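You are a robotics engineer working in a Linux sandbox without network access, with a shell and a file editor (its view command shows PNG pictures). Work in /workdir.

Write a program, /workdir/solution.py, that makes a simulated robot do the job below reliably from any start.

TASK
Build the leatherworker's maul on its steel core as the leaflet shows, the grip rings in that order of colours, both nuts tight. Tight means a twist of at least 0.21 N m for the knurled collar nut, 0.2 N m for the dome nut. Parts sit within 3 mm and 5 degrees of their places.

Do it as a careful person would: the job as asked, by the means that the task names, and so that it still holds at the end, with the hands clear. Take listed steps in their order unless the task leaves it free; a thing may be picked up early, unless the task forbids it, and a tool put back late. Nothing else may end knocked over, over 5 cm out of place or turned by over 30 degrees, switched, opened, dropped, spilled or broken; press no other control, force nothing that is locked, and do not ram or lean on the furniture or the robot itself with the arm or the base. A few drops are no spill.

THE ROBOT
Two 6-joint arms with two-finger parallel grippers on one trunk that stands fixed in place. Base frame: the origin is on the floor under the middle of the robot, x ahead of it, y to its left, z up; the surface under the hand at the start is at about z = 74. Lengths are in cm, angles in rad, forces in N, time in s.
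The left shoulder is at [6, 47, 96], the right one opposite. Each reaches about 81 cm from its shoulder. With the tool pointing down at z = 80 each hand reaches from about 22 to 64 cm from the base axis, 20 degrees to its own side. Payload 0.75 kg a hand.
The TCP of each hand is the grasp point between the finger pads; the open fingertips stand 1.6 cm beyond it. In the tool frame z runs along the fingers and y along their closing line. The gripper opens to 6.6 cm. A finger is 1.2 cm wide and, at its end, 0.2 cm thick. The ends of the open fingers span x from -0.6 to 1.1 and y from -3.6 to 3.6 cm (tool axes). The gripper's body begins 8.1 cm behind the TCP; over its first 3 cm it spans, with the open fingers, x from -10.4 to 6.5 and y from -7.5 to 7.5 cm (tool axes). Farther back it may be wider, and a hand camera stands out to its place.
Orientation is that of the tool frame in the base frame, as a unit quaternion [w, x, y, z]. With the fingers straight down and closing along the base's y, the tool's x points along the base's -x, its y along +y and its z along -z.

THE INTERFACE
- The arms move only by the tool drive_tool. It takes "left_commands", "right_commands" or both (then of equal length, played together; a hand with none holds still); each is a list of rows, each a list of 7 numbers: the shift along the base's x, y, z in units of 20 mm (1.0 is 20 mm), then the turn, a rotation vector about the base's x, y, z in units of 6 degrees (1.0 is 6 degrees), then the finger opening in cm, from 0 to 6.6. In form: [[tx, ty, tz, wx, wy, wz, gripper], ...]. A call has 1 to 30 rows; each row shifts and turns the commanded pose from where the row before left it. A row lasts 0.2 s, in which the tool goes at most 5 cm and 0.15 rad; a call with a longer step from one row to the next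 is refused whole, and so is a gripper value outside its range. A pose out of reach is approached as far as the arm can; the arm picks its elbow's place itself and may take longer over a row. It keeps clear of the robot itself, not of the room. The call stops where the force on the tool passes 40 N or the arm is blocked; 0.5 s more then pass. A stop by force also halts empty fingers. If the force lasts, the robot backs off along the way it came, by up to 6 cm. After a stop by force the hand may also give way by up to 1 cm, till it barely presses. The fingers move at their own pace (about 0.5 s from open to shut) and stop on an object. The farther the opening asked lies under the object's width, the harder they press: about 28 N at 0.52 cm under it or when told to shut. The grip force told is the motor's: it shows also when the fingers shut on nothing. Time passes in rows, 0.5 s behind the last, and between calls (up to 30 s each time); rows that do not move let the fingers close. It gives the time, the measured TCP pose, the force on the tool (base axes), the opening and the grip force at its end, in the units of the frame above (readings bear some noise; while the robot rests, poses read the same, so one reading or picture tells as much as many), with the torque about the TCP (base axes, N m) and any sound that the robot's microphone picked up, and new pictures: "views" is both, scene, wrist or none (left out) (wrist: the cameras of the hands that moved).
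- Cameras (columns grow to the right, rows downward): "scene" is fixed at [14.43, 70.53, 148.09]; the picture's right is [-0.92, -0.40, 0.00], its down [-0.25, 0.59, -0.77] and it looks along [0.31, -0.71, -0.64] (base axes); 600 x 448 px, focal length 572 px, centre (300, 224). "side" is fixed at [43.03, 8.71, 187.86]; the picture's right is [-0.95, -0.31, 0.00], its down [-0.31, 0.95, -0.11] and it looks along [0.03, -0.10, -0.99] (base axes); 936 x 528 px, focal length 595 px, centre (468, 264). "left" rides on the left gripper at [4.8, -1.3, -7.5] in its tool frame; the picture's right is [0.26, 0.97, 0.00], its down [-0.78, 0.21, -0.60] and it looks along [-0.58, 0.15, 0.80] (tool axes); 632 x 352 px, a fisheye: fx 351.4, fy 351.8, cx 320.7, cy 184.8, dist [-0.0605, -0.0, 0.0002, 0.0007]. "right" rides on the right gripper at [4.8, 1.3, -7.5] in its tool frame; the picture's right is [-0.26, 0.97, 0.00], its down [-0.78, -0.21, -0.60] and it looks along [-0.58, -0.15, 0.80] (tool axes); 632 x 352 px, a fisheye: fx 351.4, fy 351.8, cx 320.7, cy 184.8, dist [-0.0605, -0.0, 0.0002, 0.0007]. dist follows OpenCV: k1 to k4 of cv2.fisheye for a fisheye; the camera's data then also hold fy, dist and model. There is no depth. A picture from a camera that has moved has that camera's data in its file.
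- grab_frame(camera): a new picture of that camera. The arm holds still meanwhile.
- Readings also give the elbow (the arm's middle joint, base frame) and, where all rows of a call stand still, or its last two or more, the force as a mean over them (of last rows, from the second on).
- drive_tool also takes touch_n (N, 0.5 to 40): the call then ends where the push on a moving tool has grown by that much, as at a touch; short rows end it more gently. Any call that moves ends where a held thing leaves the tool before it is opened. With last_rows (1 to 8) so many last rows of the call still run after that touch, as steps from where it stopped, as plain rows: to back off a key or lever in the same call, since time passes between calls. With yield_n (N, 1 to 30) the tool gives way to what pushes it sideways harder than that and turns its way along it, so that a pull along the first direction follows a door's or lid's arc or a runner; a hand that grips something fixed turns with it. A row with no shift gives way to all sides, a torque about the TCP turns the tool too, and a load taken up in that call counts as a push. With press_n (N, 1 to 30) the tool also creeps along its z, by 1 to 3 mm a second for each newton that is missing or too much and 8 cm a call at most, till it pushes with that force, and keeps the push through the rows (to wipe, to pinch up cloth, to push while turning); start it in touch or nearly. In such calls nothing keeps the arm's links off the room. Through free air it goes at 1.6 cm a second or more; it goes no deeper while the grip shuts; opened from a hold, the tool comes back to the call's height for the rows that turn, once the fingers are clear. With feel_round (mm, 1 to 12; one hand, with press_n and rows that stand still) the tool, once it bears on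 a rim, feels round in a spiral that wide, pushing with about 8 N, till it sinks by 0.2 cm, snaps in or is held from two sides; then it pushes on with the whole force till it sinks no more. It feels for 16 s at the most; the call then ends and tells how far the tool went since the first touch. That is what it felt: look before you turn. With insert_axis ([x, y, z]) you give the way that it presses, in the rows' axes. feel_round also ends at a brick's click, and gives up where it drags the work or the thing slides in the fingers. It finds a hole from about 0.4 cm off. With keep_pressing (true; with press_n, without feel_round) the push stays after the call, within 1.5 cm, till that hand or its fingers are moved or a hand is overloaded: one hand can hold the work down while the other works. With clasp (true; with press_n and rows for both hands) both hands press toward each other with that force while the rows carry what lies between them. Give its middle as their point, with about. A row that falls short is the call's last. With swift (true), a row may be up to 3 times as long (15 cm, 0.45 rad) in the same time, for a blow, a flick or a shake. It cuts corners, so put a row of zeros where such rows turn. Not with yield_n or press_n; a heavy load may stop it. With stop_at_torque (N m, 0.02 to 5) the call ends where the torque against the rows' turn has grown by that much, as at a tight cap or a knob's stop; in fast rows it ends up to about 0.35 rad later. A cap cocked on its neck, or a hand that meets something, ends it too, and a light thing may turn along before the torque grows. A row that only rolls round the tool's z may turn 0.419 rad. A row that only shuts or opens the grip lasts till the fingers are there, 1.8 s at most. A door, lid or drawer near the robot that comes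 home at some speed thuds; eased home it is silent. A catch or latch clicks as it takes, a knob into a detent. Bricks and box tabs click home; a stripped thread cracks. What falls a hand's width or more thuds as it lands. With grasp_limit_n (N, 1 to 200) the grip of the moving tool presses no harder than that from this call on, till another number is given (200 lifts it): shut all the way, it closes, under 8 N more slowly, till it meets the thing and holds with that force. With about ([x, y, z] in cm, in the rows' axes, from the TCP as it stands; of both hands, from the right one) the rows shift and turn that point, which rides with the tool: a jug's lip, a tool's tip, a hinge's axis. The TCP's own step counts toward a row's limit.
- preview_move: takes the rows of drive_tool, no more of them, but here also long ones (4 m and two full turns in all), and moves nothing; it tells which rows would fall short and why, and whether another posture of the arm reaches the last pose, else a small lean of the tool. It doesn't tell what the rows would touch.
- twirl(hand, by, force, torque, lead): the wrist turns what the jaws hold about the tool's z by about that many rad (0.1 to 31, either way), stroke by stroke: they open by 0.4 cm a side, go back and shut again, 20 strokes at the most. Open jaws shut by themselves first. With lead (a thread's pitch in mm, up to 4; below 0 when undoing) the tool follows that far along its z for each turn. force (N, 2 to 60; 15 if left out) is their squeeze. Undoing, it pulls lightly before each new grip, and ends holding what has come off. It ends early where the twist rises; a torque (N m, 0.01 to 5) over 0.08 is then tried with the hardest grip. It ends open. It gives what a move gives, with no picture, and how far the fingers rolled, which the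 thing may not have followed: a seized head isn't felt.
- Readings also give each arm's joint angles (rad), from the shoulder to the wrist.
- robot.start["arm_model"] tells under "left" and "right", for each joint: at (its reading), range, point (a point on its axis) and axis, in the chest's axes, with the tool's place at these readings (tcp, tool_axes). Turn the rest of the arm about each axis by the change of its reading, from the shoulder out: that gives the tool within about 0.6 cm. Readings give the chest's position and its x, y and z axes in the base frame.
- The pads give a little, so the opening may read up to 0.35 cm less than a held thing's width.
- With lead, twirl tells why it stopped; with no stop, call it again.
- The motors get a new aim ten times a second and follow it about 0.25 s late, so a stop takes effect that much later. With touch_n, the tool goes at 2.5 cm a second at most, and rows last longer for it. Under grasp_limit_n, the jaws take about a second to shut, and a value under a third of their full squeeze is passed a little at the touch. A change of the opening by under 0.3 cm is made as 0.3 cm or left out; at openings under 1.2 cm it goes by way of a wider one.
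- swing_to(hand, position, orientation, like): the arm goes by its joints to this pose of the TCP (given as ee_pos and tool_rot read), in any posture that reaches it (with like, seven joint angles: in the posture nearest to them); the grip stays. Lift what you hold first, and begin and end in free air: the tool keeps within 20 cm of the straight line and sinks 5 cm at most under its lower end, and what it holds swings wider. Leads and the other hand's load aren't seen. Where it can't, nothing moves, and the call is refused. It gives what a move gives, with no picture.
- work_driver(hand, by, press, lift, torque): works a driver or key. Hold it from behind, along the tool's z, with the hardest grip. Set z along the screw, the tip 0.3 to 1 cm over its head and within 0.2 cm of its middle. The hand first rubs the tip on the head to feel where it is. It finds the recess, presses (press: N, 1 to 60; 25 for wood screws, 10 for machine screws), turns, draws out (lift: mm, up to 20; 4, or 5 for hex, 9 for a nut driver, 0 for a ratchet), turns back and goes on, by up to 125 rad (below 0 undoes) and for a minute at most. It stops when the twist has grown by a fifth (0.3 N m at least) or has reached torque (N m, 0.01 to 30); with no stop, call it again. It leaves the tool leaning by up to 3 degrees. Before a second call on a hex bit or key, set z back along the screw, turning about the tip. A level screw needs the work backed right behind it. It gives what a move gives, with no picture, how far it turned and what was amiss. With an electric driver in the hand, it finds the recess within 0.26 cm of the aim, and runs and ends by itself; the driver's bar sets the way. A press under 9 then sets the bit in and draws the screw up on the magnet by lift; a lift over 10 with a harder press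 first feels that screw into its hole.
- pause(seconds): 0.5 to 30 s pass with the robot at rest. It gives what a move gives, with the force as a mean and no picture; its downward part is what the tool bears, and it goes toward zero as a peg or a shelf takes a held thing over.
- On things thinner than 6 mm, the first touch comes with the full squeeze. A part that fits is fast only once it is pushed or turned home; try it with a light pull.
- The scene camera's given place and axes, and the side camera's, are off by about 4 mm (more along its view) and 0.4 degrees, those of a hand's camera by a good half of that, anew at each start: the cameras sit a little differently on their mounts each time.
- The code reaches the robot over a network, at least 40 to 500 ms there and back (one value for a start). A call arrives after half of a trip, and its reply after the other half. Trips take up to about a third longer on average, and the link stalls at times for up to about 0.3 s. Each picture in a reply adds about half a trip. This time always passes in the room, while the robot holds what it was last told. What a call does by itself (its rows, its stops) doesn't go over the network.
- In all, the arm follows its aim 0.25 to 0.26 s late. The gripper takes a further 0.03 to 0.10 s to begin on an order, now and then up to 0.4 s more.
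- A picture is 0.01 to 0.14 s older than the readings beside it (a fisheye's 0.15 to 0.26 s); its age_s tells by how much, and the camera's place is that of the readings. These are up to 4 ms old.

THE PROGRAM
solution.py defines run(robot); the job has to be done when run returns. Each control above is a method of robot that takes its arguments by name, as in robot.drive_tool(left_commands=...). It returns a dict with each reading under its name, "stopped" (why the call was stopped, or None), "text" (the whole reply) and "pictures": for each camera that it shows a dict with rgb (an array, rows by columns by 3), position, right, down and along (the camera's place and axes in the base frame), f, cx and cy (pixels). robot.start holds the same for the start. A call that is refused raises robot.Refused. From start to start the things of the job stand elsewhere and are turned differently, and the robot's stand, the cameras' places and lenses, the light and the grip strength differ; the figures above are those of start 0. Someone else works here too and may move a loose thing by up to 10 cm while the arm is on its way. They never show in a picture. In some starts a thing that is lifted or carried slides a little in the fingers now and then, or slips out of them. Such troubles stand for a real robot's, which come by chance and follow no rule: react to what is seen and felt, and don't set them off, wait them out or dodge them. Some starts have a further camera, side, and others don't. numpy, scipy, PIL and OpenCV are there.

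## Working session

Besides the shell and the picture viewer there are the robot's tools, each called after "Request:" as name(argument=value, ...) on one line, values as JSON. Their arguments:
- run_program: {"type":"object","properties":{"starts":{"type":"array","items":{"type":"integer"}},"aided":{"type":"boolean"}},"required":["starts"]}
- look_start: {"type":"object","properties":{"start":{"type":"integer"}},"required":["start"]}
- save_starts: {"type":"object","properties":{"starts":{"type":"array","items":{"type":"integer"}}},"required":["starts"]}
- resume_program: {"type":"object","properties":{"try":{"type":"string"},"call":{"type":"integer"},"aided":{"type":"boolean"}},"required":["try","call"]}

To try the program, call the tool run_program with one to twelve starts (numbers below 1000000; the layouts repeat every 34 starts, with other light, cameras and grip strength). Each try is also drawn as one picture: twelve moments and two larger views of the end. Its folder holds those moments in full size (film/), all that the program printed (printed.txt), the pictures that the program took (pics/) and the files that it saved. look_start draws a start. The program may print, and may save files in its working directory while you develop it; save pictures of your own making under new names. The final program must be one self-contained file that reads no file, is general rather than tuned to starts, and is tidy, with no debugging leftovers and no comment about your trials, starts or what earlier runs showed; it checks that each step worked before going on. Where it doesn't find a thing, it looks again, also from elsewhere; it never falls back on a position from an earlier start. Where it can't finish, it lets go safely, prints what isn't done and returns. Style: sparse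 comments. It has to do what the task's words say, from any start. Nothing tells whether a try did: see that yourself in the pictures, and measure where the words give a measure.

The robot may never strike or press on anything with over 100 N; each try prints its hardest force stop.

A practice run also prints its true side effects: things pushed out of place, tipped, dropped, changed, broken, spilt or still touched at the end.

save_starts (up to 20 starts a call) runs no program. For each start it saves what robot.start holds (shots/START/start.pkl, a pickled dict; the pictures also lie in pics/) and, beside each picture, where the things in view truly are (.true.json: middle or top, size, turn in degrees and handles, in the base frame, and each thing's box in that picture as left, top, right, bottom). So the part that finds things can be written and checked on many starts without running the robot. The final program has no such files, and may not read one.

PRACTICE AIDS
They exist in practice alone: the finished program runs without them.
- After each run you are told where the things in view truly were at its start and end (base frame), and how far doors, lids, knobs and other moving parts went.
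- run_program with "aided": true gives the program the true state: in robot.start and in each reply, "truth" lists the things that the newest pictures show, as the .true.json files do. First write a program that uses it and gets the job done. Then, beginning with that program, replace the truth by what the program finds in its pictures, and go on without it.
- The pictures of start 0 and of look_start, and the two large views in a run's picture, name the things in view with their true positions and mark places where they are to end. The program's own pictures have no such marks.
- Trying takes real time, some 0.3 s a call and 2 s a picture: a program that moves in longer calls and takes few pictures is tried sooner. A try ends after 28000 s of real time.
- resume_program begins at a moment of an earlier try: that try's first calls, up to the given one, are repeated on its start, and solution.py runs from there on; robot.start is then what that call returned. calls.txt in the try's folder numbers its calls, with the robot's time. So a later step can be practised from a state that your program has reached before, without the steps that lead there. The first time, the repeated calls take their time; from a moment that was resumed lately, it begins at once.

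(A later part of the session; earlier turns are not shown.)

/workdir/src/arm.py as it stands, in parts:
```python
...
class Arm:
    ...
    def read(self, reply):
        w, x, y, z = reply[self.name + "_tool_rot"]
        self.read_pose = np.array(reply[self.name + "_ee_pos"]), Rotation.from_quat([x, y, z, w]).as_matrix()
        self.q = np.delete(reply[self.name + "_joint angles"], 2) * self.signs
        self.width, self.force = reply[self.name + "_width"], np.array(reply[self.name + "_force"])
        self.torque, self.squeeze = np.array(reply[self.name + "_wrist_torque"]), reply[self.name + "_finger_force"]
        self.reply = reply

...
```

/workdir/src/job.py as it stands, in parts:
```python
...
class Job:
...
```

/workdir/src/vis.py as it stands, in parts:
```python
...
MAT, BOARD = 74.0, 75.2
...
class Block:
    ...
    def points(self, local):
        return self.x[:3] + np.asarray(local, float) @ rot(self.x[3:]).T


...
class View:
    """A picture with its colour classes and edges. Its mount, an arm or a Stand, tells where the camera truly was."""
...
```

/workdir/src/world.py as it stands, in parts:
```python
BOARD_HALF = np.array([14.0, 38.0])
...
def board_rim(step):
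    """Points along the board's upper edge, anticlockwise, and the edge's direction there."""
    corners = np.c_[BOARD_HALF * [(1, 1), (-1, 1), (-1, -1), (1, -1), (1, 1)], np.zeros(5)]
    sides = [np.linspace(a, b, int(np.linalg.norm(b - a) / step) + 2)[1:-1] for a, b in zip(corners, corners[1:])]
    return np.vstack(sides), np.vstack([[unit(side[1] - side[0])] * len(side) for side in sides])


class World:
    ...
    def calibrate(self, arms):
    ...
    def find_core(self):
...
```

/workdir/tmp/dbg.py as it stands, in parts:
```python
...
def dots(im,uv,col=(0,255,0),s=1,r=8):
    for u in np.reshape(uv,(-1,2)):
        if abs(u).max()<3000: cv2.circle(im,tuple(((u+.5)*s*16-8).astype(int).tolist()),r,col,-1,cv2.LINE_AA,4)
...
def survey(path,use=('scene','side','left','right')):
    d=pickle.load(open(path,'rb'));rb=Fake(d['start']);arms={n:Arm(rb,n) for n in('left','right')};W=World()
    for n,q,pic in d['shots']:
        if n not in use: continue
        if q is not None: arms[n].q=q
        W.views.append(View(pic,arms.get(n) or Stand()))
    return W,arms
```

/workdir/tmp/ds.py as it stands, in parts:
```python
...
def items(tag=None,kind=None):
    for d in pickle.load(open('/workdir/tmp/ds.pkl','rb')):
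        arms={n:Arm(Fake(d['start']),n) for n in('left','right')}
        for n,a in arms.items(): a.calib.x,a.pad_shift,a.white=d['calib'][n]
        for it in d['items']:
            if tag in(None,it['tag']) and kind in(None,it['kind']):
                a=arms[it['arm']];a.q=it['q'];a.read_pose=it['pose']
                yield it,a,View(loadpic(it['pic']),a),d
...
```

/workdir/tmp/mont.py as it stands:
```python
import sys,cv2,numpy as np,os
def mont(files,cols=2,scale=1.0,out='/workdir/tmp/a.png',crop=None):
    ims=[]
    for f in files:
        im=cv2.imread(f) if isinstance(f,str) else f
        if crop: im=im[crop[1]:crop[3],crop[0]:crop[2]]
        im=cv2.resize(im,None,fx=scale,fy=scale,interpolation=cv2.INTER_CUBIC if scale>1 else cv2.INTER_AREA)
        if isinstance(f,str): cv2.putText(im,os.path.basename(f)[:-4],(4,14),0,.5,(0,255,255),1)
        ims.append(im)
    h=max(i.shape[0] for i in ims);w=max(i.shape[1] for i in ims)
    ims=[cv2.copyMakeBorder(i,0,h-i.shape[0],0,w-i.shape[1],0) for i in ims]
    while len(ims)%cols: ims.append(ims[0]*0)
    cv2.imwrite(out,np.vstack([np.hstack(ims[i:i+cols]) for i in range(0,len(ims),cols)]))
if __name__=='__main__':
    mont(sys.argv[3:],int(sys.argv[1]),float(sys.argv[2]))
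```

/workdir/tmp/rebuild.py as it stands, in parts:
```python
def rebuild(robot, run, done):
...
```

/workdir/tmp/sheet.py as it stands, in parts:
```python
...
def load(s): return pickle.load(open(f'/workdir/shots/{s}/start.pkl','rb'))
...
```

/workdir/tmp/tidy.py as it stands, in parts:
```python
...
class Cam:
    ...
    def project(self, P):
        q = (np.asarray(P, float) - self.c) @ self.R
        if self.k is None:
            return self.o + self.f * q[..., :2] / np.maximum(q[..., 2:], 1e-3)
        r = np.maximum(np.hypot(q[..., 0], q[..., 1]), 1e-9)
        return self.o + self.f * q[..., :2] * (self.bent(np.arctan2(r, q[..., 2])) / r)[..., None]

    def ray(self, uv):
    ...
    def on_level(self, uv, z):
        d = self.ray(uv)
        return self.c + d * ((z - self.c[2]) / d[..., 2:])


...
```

View /workdir/tmp/a.png

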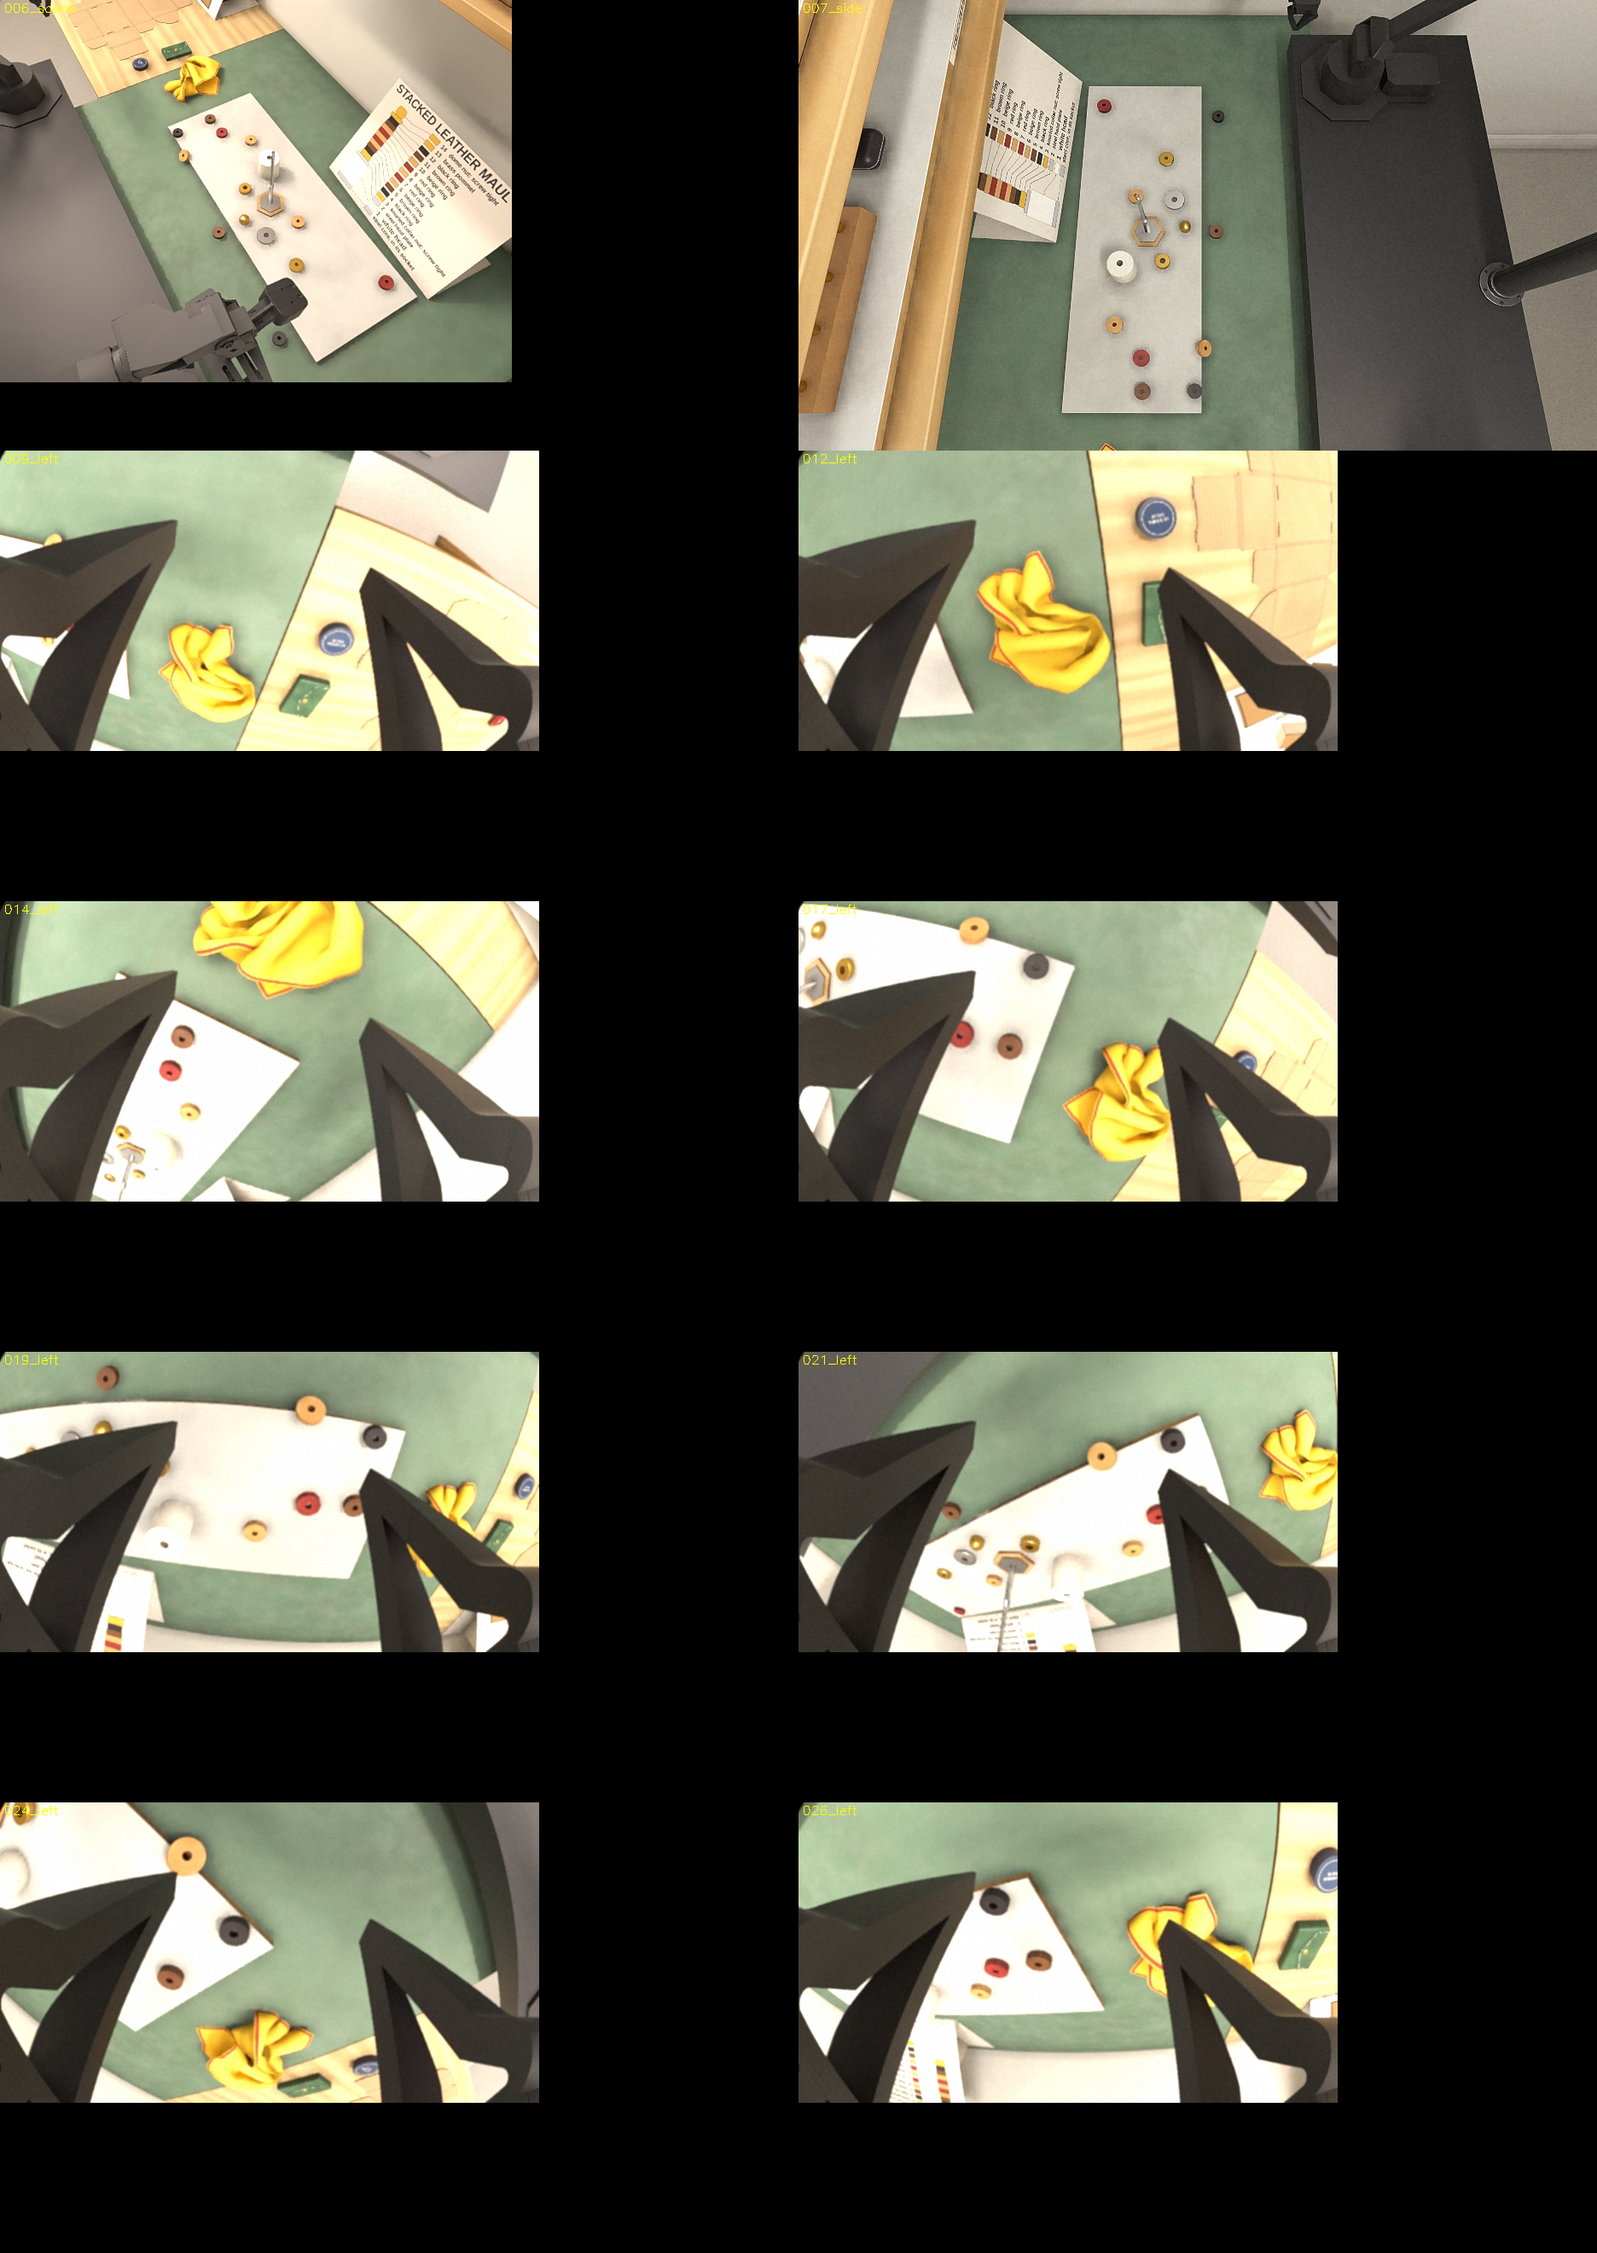

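```bash
cd /workdir; cat src/arm.py | sed -n 1,140p; cat > tmp/t20.py <<'E'
exec(open('/workdir/tmp/dbg.py').read())
exec(open('/workdir/tmp/rebuild.py').read())
import re
def log(*a): pass
run_=sys.argv[1]
d = pickle.load(open(f'/workdir/runs/{run_}/survey.pkl', 'rb'))
class F: start=d['start']
job=Job(F);arms={a.name:a for a in job.arms};W=job.world
for n,q,pic in d['shots']:
    if q is not None: arms[n].q=q
    W.views.append(View(pic,arms.get(n) or job.stands[n]));print(n,(arms.get(n) or job.stands[n]).white)
W.calibrate(job.arms);W.find_core()
for a in job.arms: print(a.name,a.calib.x)
ims=[]
for v in W.views:
    if v.mount is not arms[sys.argv[2]]: continue
    im=v.rgb[:,:,::-1].copy()
    dots(im,v.cam.project(W.board.points(board_rim(1.5)[0])),(0,0,255),r=20)
    if W.board in v.sightings: dots(im,v.sightings[W.board][1],(255,0,0),r=20)
    ims.append(im)
    c=np.dstack([v.classes['pale'],v.classes['mat'],v.classes['beige']]);ims.append(c)
mont(ims,4,0.7)
E
python3 tmp/t20.py 027_start207 left
```

```text
class Trouble(Exception):
    """Something that ends the job."""


class Mishap(Trouble):
    """Something that another attempt may mend."""


def jacobian(q):
    """Joint axes and, for each, the TCP's motion per radian."""
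    A = rz(q[0]) @ ry(q[1])
    B = A @ ry(q[2])
    C = B @ rz(q[3]) @ ry(q[4])
    elbow = A @ [ELBOW_OFFSET, 0, UPPER]
    wrist = elbow + B[:, 2] * FOREARM
    axes = np.array([UP, A[:, 1], A[:, 1], B[:, 2], C[:, 1], C[:, 2]])
    points = np.array([0 * UP, 0 * UP, elbow, wrist, wrist, wrist])
    return np.vstack([np.cross(axes, wrist + C[:, 2] * HAND - points).T, axes.T])


def gravity(q):
    """Rough weight torque on the shoulder and the elbow, N m."""
    upper = ELBOW_OFFSET * np.cos(q[1]) + UPPER * np.sin(q[1])
    fore = FOREARM * np.sin(q[1] + q[2])
    hand = (ry(q[1] + q[2]) @ rz(q[3]) @ ry(q[4]))[0, 2]
    elbow = 0.75 * fore / 2 + 0.85 * (fore + 9 * hand)
    return 0.0981 * np.array([0, elbow + 2.1 * upper, elbow, 0, 0, 0])


TOUCH, BEARING = 18, 7
PACE = np.array([0.1, 0.1, 0.12, 0.25, 0.2, 0.25])


class Arm:
    """One arm, driven in joint space against its dead bands.

    calib holds what the pictures tell of its errors: joint offsets, base shift, hand shift, camera turn.
    The servo model (dead band of each joint, band and sag per N m, place of the commanded pose) is a Kalman filter.
    """

    def __init__(self, robot, name):
        self.robot, self.name = robot, name
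        self.side = 1 if name == "left" else -1
        self.signs = np.array([-self.side, 1, 1, -self.side, 1, -self.side])
        self.shoulder = np.round(robot.start["chest position"], 1) + robot.start["arm_model"][name]["point"][1]
        self.calib = Block(np.zeros(15), [0.02] * 3 + [0.05] * 3 + [0.6] * 6 + [0.005] * 3)
        self.pad_shift, self.grip, self.held, self.white = np.zeros(3), OPEN, None, WHITE
        self.read(robot.start)
        self.aim = self.read_pose
        self.q_aim, self.heading = self.q.copy(), np.zeros(6)
        self.servo = np.array([3, 10, 8, 4, 4.5, 3.5, 1.4, 3.4, 2.4]) * 1e-3
        self.cov = np.diag(np.r_[[0.8] * 3, [0.02] * 3, np.array([1.5, 3, 3, 1.5, 1.5, 2, 0.5, 0.7, 0.7]) * 1e-3] ** 2)

    def read(self, reply):
        w, x, y, z = reply[self.name + "_tool_rot"]
        self.read_pose = np.array(reply[self.name + "_ee_pos"]), Rotation.from_quat([x, y, z, w]).as_matrix()
        self.q = np.delete(reply[self.name + "_joint angles"], 2) * self.signs
        self.width, self.force = reply[self.name + "_width"], np.array(reply[self.name + "_force"])
        self.torque, self.squeeze = np.array(reply[self.name + "_wrist_torque"]), reply[self.name + "_finger_force"]
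        self.reply = reply

    def misfit(self, kind):
        """How much wider the fingers stand than they do round such a part."""
        return self.width + 0.12 - 2 * kind.radius

    def correction(self, q, calib):
        """The turn and shift that take what is read to ride on the hand to where it truly is."""
        p0, R0 = fk(self.shoulder, q)
        p1, R1 = fk(self.shoulder + calib[6:9], q + calib[:6])
        turn = R1 @ R0.T
        return turn, p1 + R1 @ calib[9:12] - turn @ p0

    def pose(self):
        turn, shift = self.correction(self.q, self.calib.x)
        R = turn @ self.read_pose[1]
        return turn @ self.read_pose[0] + shift + R @ self.pad_shift, R

    def forward(self, q):
        p, R = fk(self.shoulder + self.calib.x[6:9], q + self.calib.x[:6])
        return p + R @ (self.calib.x[9:12] + self.pad_shift), R

    def solve(self, p, R, near=None):
        q = ik(self.shoulder + self.calib.x[6:9], p - R @ (self.calib.x[9:12] + self.pad_shift), R, near)
        if q is None:
            return None
        q = q - self.calib.x[:6]
        return q if (q > LOW).all() and (q < HIGH).all() else None

    def lag_terms(self, q, heading):
        g = gravity(q)
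        terms = np.zeros((6, 9))
        terms[:, :6] = -np.diag(heading)
        terms[1, 6], terms[1, 7], terms[2, 8] = -heading[1] * abs(g[1]), g[1], g[2]
        return terms

    def lead(self, q, heading):
        """The joint command that brings the joints to q when they last moved that way."""
        return q - self.lag_terms(q, heading) @ self.servo

    def learn(self, moved):
        J = jacobian(self.q_aim)
        J[3:] = self.aim[1].T @ J[3:]
        terms = self.lag_terms(self.q, self.heading)
        error = self.q - self.q_aim - terms @ self.servo
        self.cov += np.diag(np.r_[[0.01] * 3, [2e-4] * 3, [5e-5] * 9] ** 2)
        if not moved.any():
            return
        H = np.c_[np.linalg.pinv(J, 1e-4), terms][moved]
        S = H @ self.cov @ H.T + np.eye(moved.sum()) * 0.003 ** 2
        error = error[moved]
        S *= max(1, error @ np.linalg.solve(S, error) / (4 * moved.sum()))
        gain = self.cov @ H.T @ np.linalg.inv(S)
        self.cov -= gain @ H @ self.cov
        x = gain @ error
        self.servo += x[6:]
        self.set_aim(self.aim[0] + x[:3], self.aim[1] @ rot(x[3:6]))

    def set_aim(self, p, R):
        q = ik(self.shoulder, p, R, self.q_aim)
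        self.aim, self.q_aim = (p, R), self.q_aim if q is None else q

    def send(self, commands, free=True, still=1, **options):
        """Play joint commands as rows. Gives why the call stopped, or None."""
        rows, (p, R), q = [], self.aim, self.q_aim
        for q in commands:
            (p0, R0), (p, R) = (p, R), fk(self.shoulder, q)
            shift, turn = p - p0, rotvec(R @ R0.T)
            count = int(max(np.linalg.norm(shift) / 4.5, np.linalg.norm(turn) / 0.145)) + 1
            rows += [[*(shift / 2 / count), *(np.degrees(turn) / 6 / count), self.grip]] * count
        rows, before = np.reshape(rows + [[0.0] * 6 + [self.grip]] * still, (-1, 7)), self.q
        # The robot rounds each shift to 0.1 mm; carry the remainders over, so that short rows add up.
        rows[:, :3] = np.diff(np.round(2 * np.cumsum(rows[:, :3], 0), 2) / 2, axis=0, prepend=0)
        for k in range(0, len(rows), 30):
            self.read(self.robot.drive_tool(**{self.name + "_commands": rows[k:k + 30].tolist()}, **options))
            if self.reply["stopped"] or "out of reach" in self.reply["text"]:
                log("  cut", self.reply["stopped"] or self.reply["text"][self.reply["text"].find("out of reach"):][:140], self.q, q)
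                self.restart(self.q if self.reply["stopped"] else self.lead(self.q, self.heading), 1)
                return self.reply["stopped"]
scene [255. 238. 216.]
side [199. 193. 178.]
left [185. 207. 167.]
left [166. 184. 149.]
left [182. 200. 160.]
left [167. 185. 149.]
left [161. 180. 144.]
left [165. 184. 147.]
left [156. 174. 140.]
left [162. 182. 145.]
right [256. 244. 231.]
right [237. 220. 208.]
right [233. 217. 205.]
right [241. 224. 212.]
right [230. 214. 201.]
right [235. 219. 207.]
right [236. 220. 208.]
right [255. 239. 226.]
right [256. 246. 232.]
right [236. 220. 208.]
right [251. 233. 219.]
right [238. 222. 210.]
left [-0.04 -0.03 -0.01 -0.05 -0.05  0.   -0.6  -0.23  0.23 -0.89 -0.02 -0.39  0.    0.    0.  ]
right [ 0.01  0.    0.   -0.03 -0.01 -0.05 -0.07  0.08  0.12 -0.02 -0.17  0.36  0.   -0.   -0.  ]
```

View /workdir/tmp/a.png

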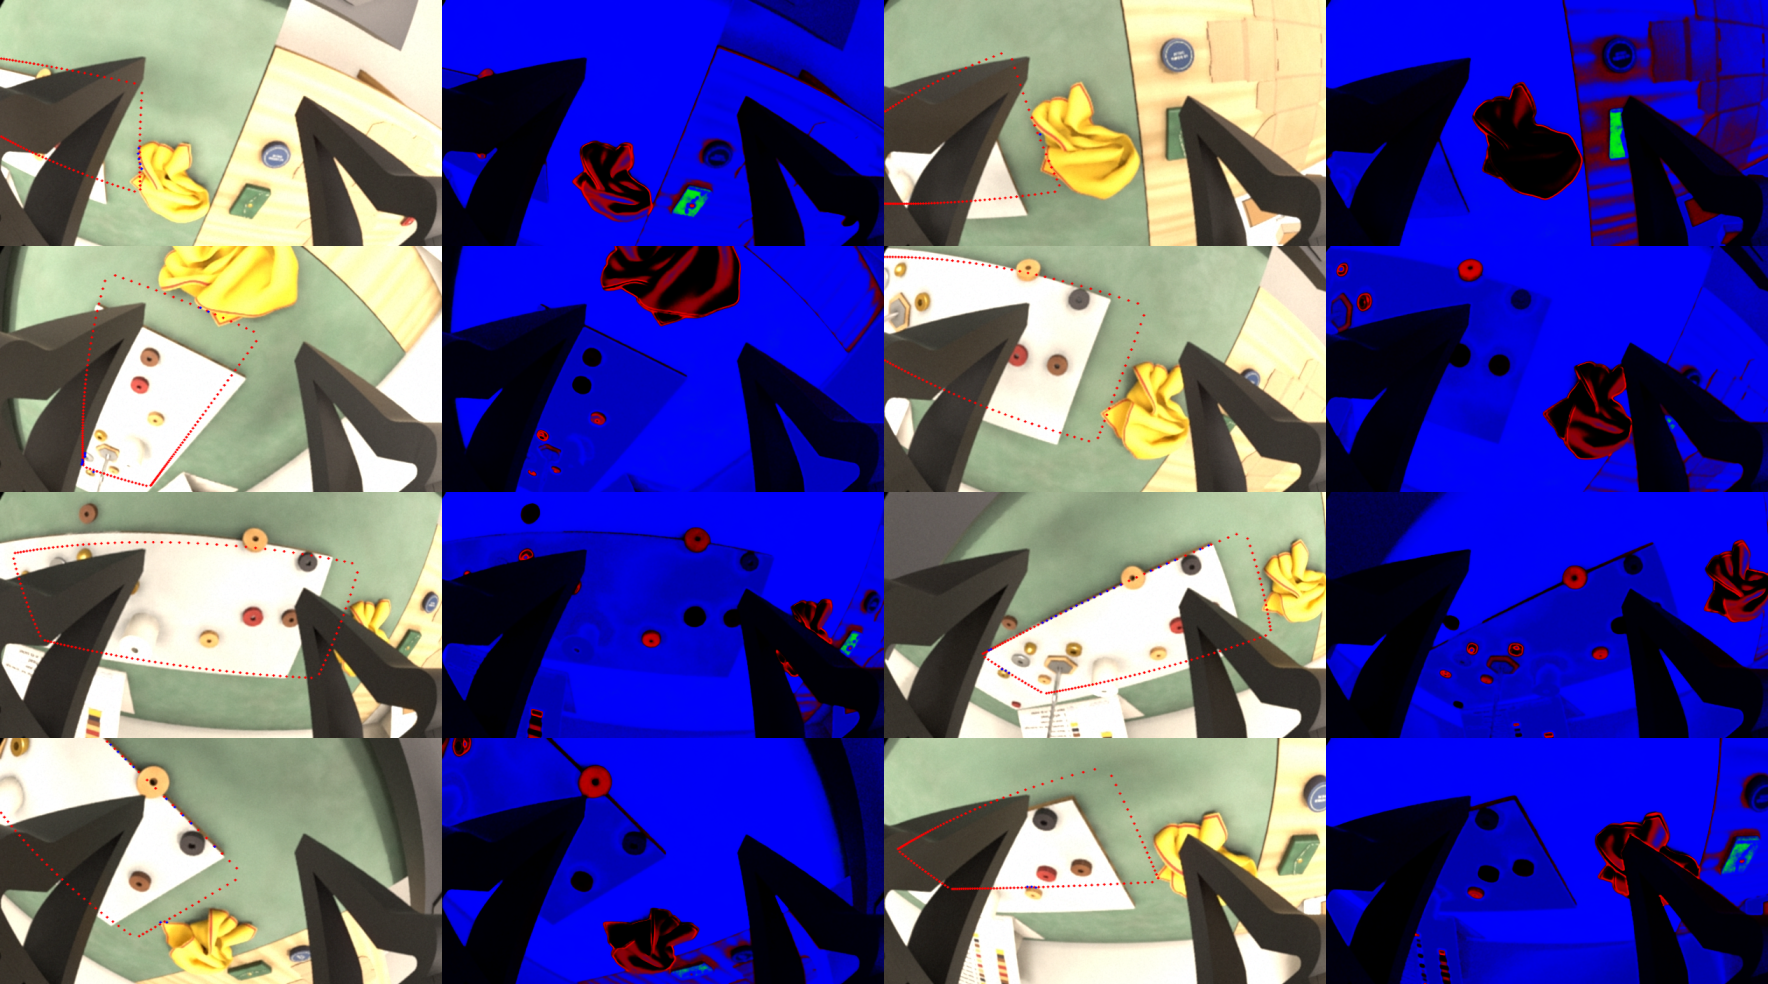

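```bash
cd /workdir; nproc; ls runs/*/survey.pkl | wc -l; ls shots | wc -l; ls shots | tr '\n' ' '; ls shots/3 shots/3/pics; cat shots/3/pics/000_left.json | head -40; python3 - <<'E'
import json
t=json.load(open('/workdir/shots/3/pics/000_side.true.json'))
print(str(t)[:1500])
E
```

```text
2
55
44
0 1 10 100 11 12 123456 13 14 15 16 17 18 19 2 20 21 22 23 24 25 26 27 28 29 3 30 31 32 33 345 4 4242 5 54321 6 7 777777 8 9 900001 900002 900003 999 shots/3:
pics
start.pkl

shots/3/pics:
000_left.json
000_left.png
000_left.true.json
000_right.json
000_right.png
000_right.true.json
000_scene.json
000_scene.png
000_scene.true.json
000_side.json
000_side.png
000_side.true.json
{"position": [28.85, 9.7, 110.23], "right": [-0.2539, 0.9671, 0.0115], "down": [0.7803, 0.1977, 0.5935], "along": [0.5717, 0.1596, -0.8048], "f": 351.4, "cx": 320.7, "cy": 184.8, "fy": 351.8, "dist": [-0.0605, -0.0, 0.0002, 0.0007], "model": "fisheye", "age_s": 0.191}{'time_s': 0.0, 'things': [{'name': 'maul head', 'centre': [55.9, -4.6, 78.5], 'size': [5.6, 5.6, 6.6], 'yaw': 19.0, 'tilt': 0, 'foot_top_z': [75.2, 81.8], 'box': [473, 203, 501, 241]}, {'name': 'head plate', 'centre': [45.2, -21.0, 75.6], 'size': [4.6, 4.6, 0.8], 'yaw': 78.0, 'tilt': 0, 'foot_top_z': [75.2, 76.0], 'box': [485, 306, 509, 330]}, {'name': 'leather grip ring', 'centre': [34.9, -43.3, 74.5], 'size': [3.0, 3.0, 1.1], 'yaw': -18.0, 'tilt': 0, 'foot_top_z': [74.0, 75.1], 'box': [523, 434, 539, 451]}, {'name': 'leather grip ring', 'centre': [50.9, 20.4, 75.7], 'size': [3.2, 3.2, 1.1], 'yaw': 51.0, 'tilt': 0, 'foot_top_z': [75.2, 76.3], 'box': [387, 152, 403, 167]}, {'name': 'leather grip ring', 'centre': [54.0, -21.8, 75.7], 'size': [3.4, 3.4, 1.1], 'yaw': -151.0, 'tilt': 0, 'foot_top_z': [75.2, 76.3], 'box': [525, 285, 542, 303]},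 {'name': 'leather grip ring', 'centre': [51.4, 13.9, 75.7], 'size': [3.4, 3.4, 1.1], 'yaw': -53.0, 'tilt': 0, 'foot_top_z': [75.2, 76.3], 'box': [407, 170, 423, 187]}, {'name': 'leather grip ring', 'centre': [38.6, 11.9, 75.5], 'size': [3.4, 3.4, 1.1], 'yaw': -157.0, 'tilt': 43, 'foot_top_z': [73.7, 77.4], 'box': [364, 211, 378, 226]}, {'name': 'leather grip ring', 'centre': [62.7, -45.4, 75.7], 'size': [3.4, 3.4, 1.1], 'yaw': -36.0, 'tilt': 0, 'foot_top_z': [75.2, 76.3], 'box': [639, 348, 658, 367]}, {'name': 'leather grip ring', 'centre': [57.2, 7.2, 75.7], 'size': [3.4, 3.4, 1.1], 'yaw': -175.0, 'tilt': 0, 'foot_top_z': [75.2, 76.3], 'b
```

```bash
cd /workdir; sed -n 140,260p src/arm.py; for r in runs/027_*; do echo $r; grep -h "Mishap:" $r/log.txt | sort | uniq -c; done
```

```text
                return self.reply["stopped"]
        self.aim, self.q_aim = (p, R), q
        if abs(self.q - q).max() > 0.15:
            log("  astray", self.q, q)
            self.q_aim = self.q
            self.set_aim(p, R)
        elif free:
            self.learn(self.driven & (abs(self.q - before) > 0.004))
        return None

    def restart(self, q, doubt):
        """The commanded pose has been set anew, to these joint positions."""
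        self.aim, self.q_aim = fk(self.shoulder, q), q
        self.cov[:6], self.cov[:, :6] = 0, 0
        self.cov[:6, :6] = np.diag([0.5 * doubt] * 3 + [0.015 * doubt] * 3) ** 2

    def swing(self, q):
        self.heading = np.where(abs(q - self.q) > 0.005, np.sign(q - self.q), self.heading)
        command = self.lead(q, self.heading)
        p, R = fk(self.shoulder, command)
        try:
            self.read(self.robot.swing_to(hand=self.name, position=p.tolist(),
                                          orientation=np.roll(Rotation.from_matrix(R).as_quat(), 1).tolist(),
                                          like=np.insert(command * self.signs, 2, 0).tolist()))
        except self.robot.Refused:
            log("  refused", self.q, q)
            return self.follow([q])
        log("  swing", self.q, q, self.reply["stopped"])
        self.restart(*((self.q, 1) if self.reply["stopped"] else (command, 0.1)))
        return self.reply["stopped"]

    def travel(self, path, **options):
        """Follow a way through free air. Rows may flip the wrist at its dead point, so the arm swings across that."""
        ahead = []
        for a, b in zip([self.q] + path, path):
            way = np.linspace(a, b, 60)
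            dead = way[abs(way[:, 4]) < 0.15]
            if len(dead):
                stopped = self.follow(ahead + [dead[0]], still=0) or self.swing(dead[-1])
                if stopped:
                    return stopped
                ahead = []
            ahead.append(b)
        return self.follow(ahead, **options)

    def follow(self, path, pace=1.0, **options):
        """Go through these joint positions, leading each joint by its dead band."""
        commands, q, run = [], self.q, np.zeros(6)
        for goal in path:
            distance = np.linalg.norm(fk(0, goal)[0] - fk(0, q)[0])
            count = int(max(abs((goal - q) / PACE).max(), distance / 3.5) / pace) + 1
            step = (goal - q) / count
            for k in range(count):
                heading = np.where(abs(step) > 3e-4, np.sign(step), self.heading)
                run = np.where(heading == self.heading, run, 0) + abs(step)
                self.heading = heading
                commands.append(self.lead(q + step * (k + 1), heading))
            q = goal
        self.driven = run > 0.012
        return self.send(commands, **options)

    def nudge(self, dq, **options):
        """Turn the joints by a little; those asked for next to nothing stay stuck where they are."""
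        active = abs(dq) > 5e-4
        self.heading = np.where(active, np.sign(dq), self.heading)
        onward, anew = self.q_aim + dq, self.lead(self.q + dq, 0.75 * self.heading)
        goal = np.where((onward - anew) * self.heading > 0, onward, anew)
        self.driven = active
        return self.send([np.where(active, goal, self.q_aim)], **options)

    def settle(self, p, R, tolerance=(0.1, 0.1, 0.1), angle=0.02, tries=8, **options):
        """Creep up on a pose until it is met within the tolerances."""
        scale = np.r_[tolerance, [angle] * 3]
        for k in range(tries + 1):
            at, axes = self.pose()
            error = np.r_[p - at, rotvec(R @ axes.T)] / scale
            if max(np.linalg.norm(error[:2]), abs(error[2]), np.linalg.norm(error[3:])) < 1:
                return True
            if k == tries or options and self.force[2] > BEARING:
                break
            J = jacobian(self.q) / scale[:, None]
            cost = np.diag([150, 250, 200, 40, 40, 40]) * 0.5
            dq = np.linalg.lstsq(np.vstack([J, cost]), np.r_[error, np.zeros(6)], rcond=None)[0]
            if self.nudge(dq, **options):
                break
        return False

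    def set_grip(self, width, **options):
        self.grip = float(np.clip(width, 0, OPEN))
        return self.send([], free=False, **options)

    def camera(self, told, q, calib):
        turn, shift = self.correction(q, calib)
        return turn @ told.R @ rot(calib[12:]), turn @ told.c + shift

    def find_pads(self, views):
        """The fingertips' true place before the camera, from their corners in pictures of the open hand."""
        light, cam = np.exp(np.max([v.light for v in views], 0)), views[-1].cam
        p, R = self.pose()
        corners = p + ([0.9, 0, 1.42] + np.outer([-0.5, 0.5], [0, self.width, 0])) @ R.T
        steps, seen = np.arange(-48, 48, 0.25), []
        for corner, uv in zip(corners, cam.project(corners)):
            down, inward = cam.project(corner + 0.1 * np.array([R[:, 0], unit(corners.mean(0) - corner)])) - uv
            patch = uv + np.stack(np.meshgrid(steps, steps), -1)
            shade = sample(light, patch)
            dark = shade < np.percentile(shade, 4) + 0.2
            label = cv2.connectedComponents(dark.astype(np.uint8))[1]
            finger = patch[label == np.bincount(label[dark]).argmax()]
            ahead = finger @ unit(unit(down) + 0.5 * unit(inward))
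            seen.append(finger[ahead > ahead.max() - 0.5].mean(0))
        shift = np.zeros(3)
        for _ in range(3):
            A = slopes(cam, np.repeat(corners + shift, 2, 0), np.tile(np.eye(2), (2, 1)))
            miss = (seen - cam.project(corners + shift)).ravel()
            shift += np.linalg.lstsq(A, miss, rcond=None)[0]
        found = abs(miss).max() < 6 and np.linalg.norm(shift) < 1.8
        self.pad_shift = self.pad_shift + found * shift @ R
        return found
runs/027_start205
runs/027_start206
      1 <run_path>.Mishap: the red ring isn't where it was
runs/027_start207
      7 <run_path>.Mishap: no beige ring is found
      1 <run_path>.Mishap: no head is found
runs/027_start209
      1 <run_path>.Mishap: the pommel has slipped out
runs/027_start210
runs/027_start212
      1 <run_path>.Mishap: the head isn't between the fingers
runs/027_start214
runs/027_start215
      1 <run_path>.Mishap: the collar nut isn't where it was
runs/027_start217
runs/027_start218
runs/027_start219
      1 <run_path>.Mishap: the beige ring isn't where it was
runs/027_start221
```

```bash
cd /workdir; cat > tmp/t21.py <<'E'
exec(open('/workdir/tmp/dbg.py').read())
def log(*a): pass
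import re
out={}
seen=set()
for f in sorted(glob.glob('/workdir/runs/*/survey.pkl'),reverse=True):
    run_=f.split('/')[-2]; s=int(run_.split('start')[1])
    if s in seen: continue
    seen.add(s)
    d=pickle.load(open(f,'rb'))
    T=json.load(open(f'/workdir/shots/{s%34}/pics/000_scene.true.json'))['things']
    core=[t for t in T if t['name']=='maul core'][0]['centre']
    mid=np.array([core[0]+2,core[1]])
    for n,q,pic in d['shots']:
        cam=Cam({k:v for k,v in pic.items() if k!='rgb'});rgb=pic['rgb'];h,w=rgb.shape[:2]
        uv=np.stack(np.meshgrid(np.arange(0,w,4),np.arange(0,h,4)),-1)
        P=cam.on_level(uv,BOARD);ok=cam.ray(uv)[...,2]<-0.15
        off=(abs(P[...,:2]-mid)-BOARD_HALF).max(-1)
        px=rgb[::4,::4].astype(float)
        b=px[ok&(off<-4)];m=px[ok&(off>3)&(off<9)&(P[...,0]<40)&(abs(P[...,1]-mid[1])<36)]
        b=b[b.mean(1)>0.62*np.percentile(b.mean(1),95)] if len(b)>30 else b
        g=np.log(m+1)@[-.5,1,-.5]; m=m[(g>0.07)&(m.mean(1)>35)]
        out.setdefault((s,n),[]).append((np.median(b,0) if len(b)>100 else np.full(3,np.nan),np.median(m,0) if len(m)>60 else np.full(3,np.nan)))
pickle.dump(out,open('tmp/whites.pkl','wb'))
rows=[]
for k,v in out.items():
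    v=np.array(v);b=np.nanmedian(v[:,0],0);m=np.nanmedian(v[:,1],0);lb,lm=np.log(b),np.log(m)
    rows.append((b.mean(),k,b,m,np.array([lb@[-.5,1,-.5],lb@[1,0,-1],lm@[-.5,1,-.5],lm@[1,0,-1],(lm-lb).mean()]),np.nanmin(v[:,0].mean(1)),np.nanmax(v[:,0].mean(1))))
rows.sort(key=lambda r:r[0] if r[0]==r[0] else 0)
print(len(rows))
for r in rows[:10]+rows[len(rows)//2-3:len(rows)//2+3]+rows[-22:]: print(r[1],r[2].round(),r[3].round(),r[4],round(r[5]),round(r[6]))
A=np.array([r[4] for r in rows]);print(np.nanpercentile(A,[0,5,50,95,100],axis=0))
E
python3 tmp/t21.py 2>&1 | grep -v -i warn
```

```text
Traceback (most recent call last):
  File "/workdir/tmp/t21.py", line 12, in <module>
    core=[t for t in T if t['name']=='maul core'][0]['centre']
         ~~~~~~~~~~~~~~~~~~~~~~~~~~~~~~~~~~~~~~~~^^^
IndexError: list index out of range
```

```bash
cd /workdir; python3 - <<'E'
s=open('tmp/t21.py').read()
s=s.replace("""    T=json.load(open(f'/workdir/shots/{s%34}/pics/000_scene.true.json'))['things']
    core=[t for t in T if t['name']=='maul core'][0]['centre']
""","""    core=np.array(re.findall(r'core \\[(.*?)\\]',open(f'/workdir/runs/{run_}/log.txt').read())[0].split(),float)
""")
open('tmp/t21.py','w').write(s)
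E
python3 tmp/t21.py 2>&1 | grep -v -i warn
```

```text
Traceback (most recent call last):
  File "/workdir/tmp/t21.py", line 11, in <module>
    core=np.array(re.findall(r'core \[(.*?)\]',open(f'/workdir/runs/{run_}/log.txt').read())[0].split(),float)
                                               ~~~~^^^^^^^^^^^^^^^^^^^^^^^^^^^^^^^^^
FileNotFoundError: [Errno 2] No such file or directory: '/workdir/runs/006_start9/log.txt'
```

```bash
cd /workdir; python3 - <<'E'
s=open('tmp/t21.py').read()
s=s.replace("""    core=np.array(re.findall(r'core \\[(.*?)\\]',open(f'/workdir/runs/{run_}/log.txt').read())[0].split(),float)
""","""    core=[t for f2 in glob.glob(f'/workdir/shots/{s%34}/pics/*.true.json') for t in json.load(open(f2))['things'] if t['name']=='maul core']
    if not core: print('no core',s); continue
    core=core[0]['centre']
""")
open('tmp/t21.py','w').write(s)
E
python3 tmp/t21.py 2>&1 | grep -v -i warn
```

```text
  v=np.array(v);b=np.nanmedian(v[:,0],0);m=np.nanmedian(v[:,1],0);lb,lm=np.log(b),np.log(m)
no core 196
no core 162
no core 128
no core 94
no core 60
no core 26
184
(209, 'scene') [135. 134. 124.] [nan nan nan] [0.04 0.08  nan  nan  nan] 131 131
(41, 'side') [142. 134. 122.] [78. 88. 70.] [ 0.02  0.15  0.17  0.11 -0.53] 133 133
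(214, 'scene') [145. 137. 121.] [82. 93. 71.] [ 0.03  0.18  0.2   0.14 -0.5 ] 134 134
(218, 'left') [142. 140. 129.] [78. 94. 74.] [ 0.03  0.1   0.21  0.04 -0.52] 127 142
(22, 'scene') [145. 141. 125.] [75. 89. 68.] [ 0.05  0.15  0.22  0.1  -0.58] 137 137
(218, 'scene') [149. 148. 137.] [82. 98. 80.] [ 0.04  0.08  0.2   0.02 -0.51] 145 145
(38, 'side') [142. 149. 144.] [75. 94. 80.] [ 0.04 -0.01  0.19 -0.06 -0.56] 145 145
(214, 'side') [155. 147. 135.] [86. 97. 78.] [ 0.02  0.14  0.17  0.1  -0.52] 146 146
(41, 'scene') [167. 147. 126.] [92. 98. 72.] [ 0.01  0.28  0.18  0.25 -0.52] 147 147
(68, 'scene') [147. 150. 145.] [76. 94. 79.] [ 0.03  0.01  0.19 -0.04 -0.58] 147 147
(97, 'scene') [180. 176. 161.] [ 97. 114.  91.] [ 0.03  0.11  0.19  0.06 -0.54] 172 172
(58, 'scene') [154. 178. 185.] [ 78. 109. 100.] [ 0.05 -0.18  0.21 -0.25 -0.6 ] 172 172
(91, 'side') [187. 173. 158.] [104. 112.  90.] [ 0.01  0.17  0.15  0.14 -0.53] 173 173
(65, 'left') [187. 178. 153.] [ 95. 109.  80.] [ 0.05  0.2   0.22  0.17 -0.6 ] 147 178
(5, 'left') [192. 178. 152.] [ 95. 106.  78.] [ 0.05  0.23  0.21  0.2  -0.63] 157 178
(5, 'right') [185. 179. 158.] [102. 116.  89.] [ 0.05  0.16  0.2   0.14 -0.53] 144 203
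(215, 'scene') [215. 200. 181.] [122. 136. 107.] [ 0.01  0.17  0.17  0.13 -0.49] 199 199
(97, 'right') [206. 203. 188.] [113. 132. 106.] [ 0.03  0.09  0.18  0.06 -0.53] 163 210
(31, 'left') [214. 202. 182.] [118. 136. 106.] [ 0.02  0.16  0.19  0.11 -0.51] 158 214
(75, 'left') [206. 200. 192.] [118. 137. 115.] [ 0.01  0.08  0.16  0.03 -0.48] 38 216
(80, 'right') [211. 204. 185.] [118. 134. 106.] [ 0.03  0.13  0.18  0.1  -0.52] 173 222
(9, 'scene') [215. 202. 184.] [122. 137. 108.] [ 0.02  0.16  0.18  0.12 -0.5 ] 200 200
(92, 'right') [212. 205. 185.] [116. 134. 104.] [ 0.03  0.14  0.19  0.1  -0.53] 190 222
(89, 'right') [213. 205. 187.] [122. 138. 110.] [ 0.03  0.13  0.18  0.11 -0.49] 187 223
(34, 'right') [214. 207. 191.] [121. 138. 111.] [ 0.02  0.11  0.18  0.09 -0.5 ] 187 219
(210, 'right') [208. 208. 209.] [116. 139. 124.] [-0.   -0.    0.15 -0.06 -0.5 ] 195 226
(75, 'side') [223. 210. 202.] [128. 143. 121.] [-0.01  0.1   0.14  0.06 -0.48] 212 212
(77, 'left') [223. 219. 196.] [ 92. 101.  79.] [ 0.05  0.13  0.17  0.15 -0.86] 183 226
(80, 'scene') [224. 217. 199.] [127. 147. 118.] [ 0.03  0.12  0.18  0.07 -0.49] 213 213
(92, 'scene') [228. 218. 197.] [126. 143. 112.] [ 0.03  0.15  0.19  0.12 -0.53] 214 214
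(91, 'left') [228. 219. 201.] [126. 145. 116.] [ 0.02  0.13  0.18  0.08 -0.52] 204 229
(210, 'left') [212. 218. 220.] [114. 142. 126.] [ 0.01 -0.04  0.17 -0.1  -0.53] 186 224
(92, 'left') [235. 222. 198.] [128. 142. 110.] [ 0.03  0.17  0.18  0.15 -0.55] 189 235
(75, 'right') [233. 224. 208.] [132. 148. 122.] [ 0.02  0.11  0.16  0.08 -0.5 ] 193 240
(207, 'right') [238. 221. 209.] [134. 146. 121.] [-0.01  0.13  0.13  0.1  -0.51] 214 245
(77, 'right') [242. 234. 211.] [137. 155. 122.] [ 0.03  0.14  0.18  0.11 -0.51] 205 243
(207, 'scene') [254. 237. 215.] [151. 165. 131.] [ 0.01  0.17  0.16  0.14 -0.46] 235 235
(207, 'left') [255. 254. 247.] [161. 182. 146.] [ 0.01  0.03  0.17  0.1  -0.44] 242 255
[[-0.03 -0.18  0.13 -0.25 -0.86]
 [-0.    0.01  0.15 -0.05 -0.59]
 [ 0.02  0.12  0.18  0.09 -0.53]
 [ 0.05  0.21  0.21  0.18 -0.48]
 [ 0.05  0.28  0.22  0.26 -0.44]]
```

Request:
save_starts(starts=[5000,5001,5002,5003,5004,5005,5006,5007,5008,5009,5010,5011,5012,5013,5014,5015,5016,5017,5018,5019])

```text
shots/5000: start.pkl, pics/000_scene.true.json, pics/000_right.true.json, pics/000_left.true.json, pics/000_side.true.json
shots/5001: start.pkl, pics/000_scene.true.json, pics/000_right.true.json, pics/000_left.true.json, pics/000_side.true.json
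shots/5002: start.pkl, pics/000_scene.true.json, pics/000_right.true.json, pics/000_left.true.json, pics/000_side.true.json
shots/5003: start.pkl, pics/000_scene.true.json, pics/000_right.true.json, pics/000_left.true.json, pics/000_side.true.json
shots/5004: start.pkl, pics/000_scene.true.json, pics/000_right.true.json, pics/000_left.true.json, pics/000_side.true.json
shots/5005: start.pkl, pics/000_scene.true.json, pics/000_right.true.json, pics/000_left.true.json, pics/000_side.true.json
shots/5006: start.pkl, pics/000_scene.true.json, pics/000_right.true.json, pics/000_left.true.json, pics/000_side.true.json
shots/5007: start.pkl, pics/000_scene.true.json, pics/000_right.true.json, pics/000_left.true.json, pics/000_side.true.json
shots/5008: start.pkl, pics/000_scene.true.json, pics/000_right.true.json, pics/000_left.true.json, pics/000_side.true.json
shots/5009: start.pkl, pics/000_scene.true.json, pics/000_right.true.json, pics/000_left.true.json, pics/000_side.true.json
shots/5010: start.pkl, pics/000_scene.true.json, pics/000_right.true.json, pics/000_left.true.json, pics/000_side.true.json
shots/5011: start.pkl, pics/000_scene.true.json, pics/000_right.true.json, pics/000_left.true.json, pics/000_side.true.json
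shots/5012: start.pkl, pics/000_scene.true.json, pics/000_right.true.json, pics/000_left.true.json, pics/000_side.true.json
shots/5013: start.pkl, pics/000_scene.true.json, pics/000_right.true.json, pics/000_left.true.json, pics/000_side.true.json
shots/5014: start.pkl, pics/000_scene.true.json, pics/000_right.true.json, pics/000_left.true.json, pics/000_side.true.json
shots/5015: start.pkl, pics/000_scene.true.json, pics/000_right.true.json, pics/000_left.true.json, pics/000_side.true.json
shots/5016: start.pkl, pics/000_scene.true.json, pics/000_right.true.json, pics/000_left.true.json, pics/000_side.true.json
shots/5017: start.pkl, pics/000_scene.true.json, pics/000_right.true.json, pics/000_left.true.json, pics/000_side.true.json
shots/5018: start.pkl, pics/000_scene.true.json, pics/000_right.true.json, pics/000_left.true.json, pics/000_side.true.json
shots/5019: start.pkl, pics/000_scene.true.json, pics/000_right.true.json, pics/000_left.true.json, pics/000_side.true.json
```

Request:
save_starts(starts=[5020,5021,5022,5023,5024,5025,5026,5027,5028,5029,5030,5031,5032,5033,5034,5035,5036,5037,5038,5039])

```text
shots/5020: start.pkl, pics/000_scene.true.json, pics/000_right.true.json, pics/000_left.true.json, pics/000_side.true.json
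shots/5021: start.pkl, pics/000_scene.true.json, pics/000_right.true.json, pics/000_left.true.json, pics/000_side.true.json
shots/5022: start.pkl, pics/000_scene.true.json, pics/000_right.true.json, pics/000_left.true.json, pics/000_side.true.json
shots/5023: start.pkl, pics/000_scene.true.json, pics/000_right.true.json, pics/000_left.true.json, pics/000_side.true.json
shots/5024: start.pkl, pics/000_scene.true.json, pics/000_right.true.json, pics/000_left.true.json, pics/000_side.true.json
shots/5025: start.pkl, pics/000_scene.true.json, pics/000_right.true.json, pics/000_left.true.json, pics/000_side.true.json
shots/5026: start.pkl, pics/000_scene.true.json, pics/000_right.true.json, pics/000_left.true.json, pics/000_side.true.json
shots/5027: start.pkl, pics/000_scene.true.json, pics/000_right.true.json, pics/000_left.true.json, pics/000_side.true.json
shots/5028: start.pkl, pics/000_scene.true.json, pics/000_right.true.json, pics/000_left.true.json, pics/000_side.true.json
shots/5029: start.pkl, pics/000_scene.true.json, pics/000_right.true.json, pics/000_left.true.json, pics/000_side.true.json
shots/5030: start.pkl, pics/000_scene.true.json, pics/000_right.true.json, pics/000_left.true.json, pics/000_side.true.json
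shots/5031: start.pkl, pics/000_scene.true.json, pics/000_right.true.json, pics/000_left.true.json, pics/000_side.true.json
shots/5032: start.pkl, pics/000_scene.true.json, pics/000_right.true.json, pics/000_left.true.json, pics/000_side.true.json
shots/5033: start.pkl, pics/000_scene.true.json, pics/000_right.true.json, pics/000_left.true.json, pics/000_side.true.json
shots/5034: start.pkl, pics/000_scene.true.json, pics/000_right.true.json, pics/000_left.true.json, pics/000_side.true.json
shots/5035: start.pkl, pics/000_scene.true.json, pics/000_right.true.json, pics/000_left.true.json, pics/000_side.true.json
shots/5036: start.pkl, pics/000_scene.true.json, pics/000_right.true.json, pics/000_left.true.json, pics/000_side.true.json
shots/5037: start.pkl, pics/000_scene.true.json, pics/000_right.true.json, pics/000_left.true.json, pics/000_side.true.json
shots/5038: start.pkl, pics/000_scene.true.json, pics/000_right.true.json, pics/000_left.true.json, pics/000_side.true.json
shots/5039: start.pkl, pics/000_scene.true.json, pics/000_right.true.json, pics/000_left.true.json, pics/000_side.true.json
```

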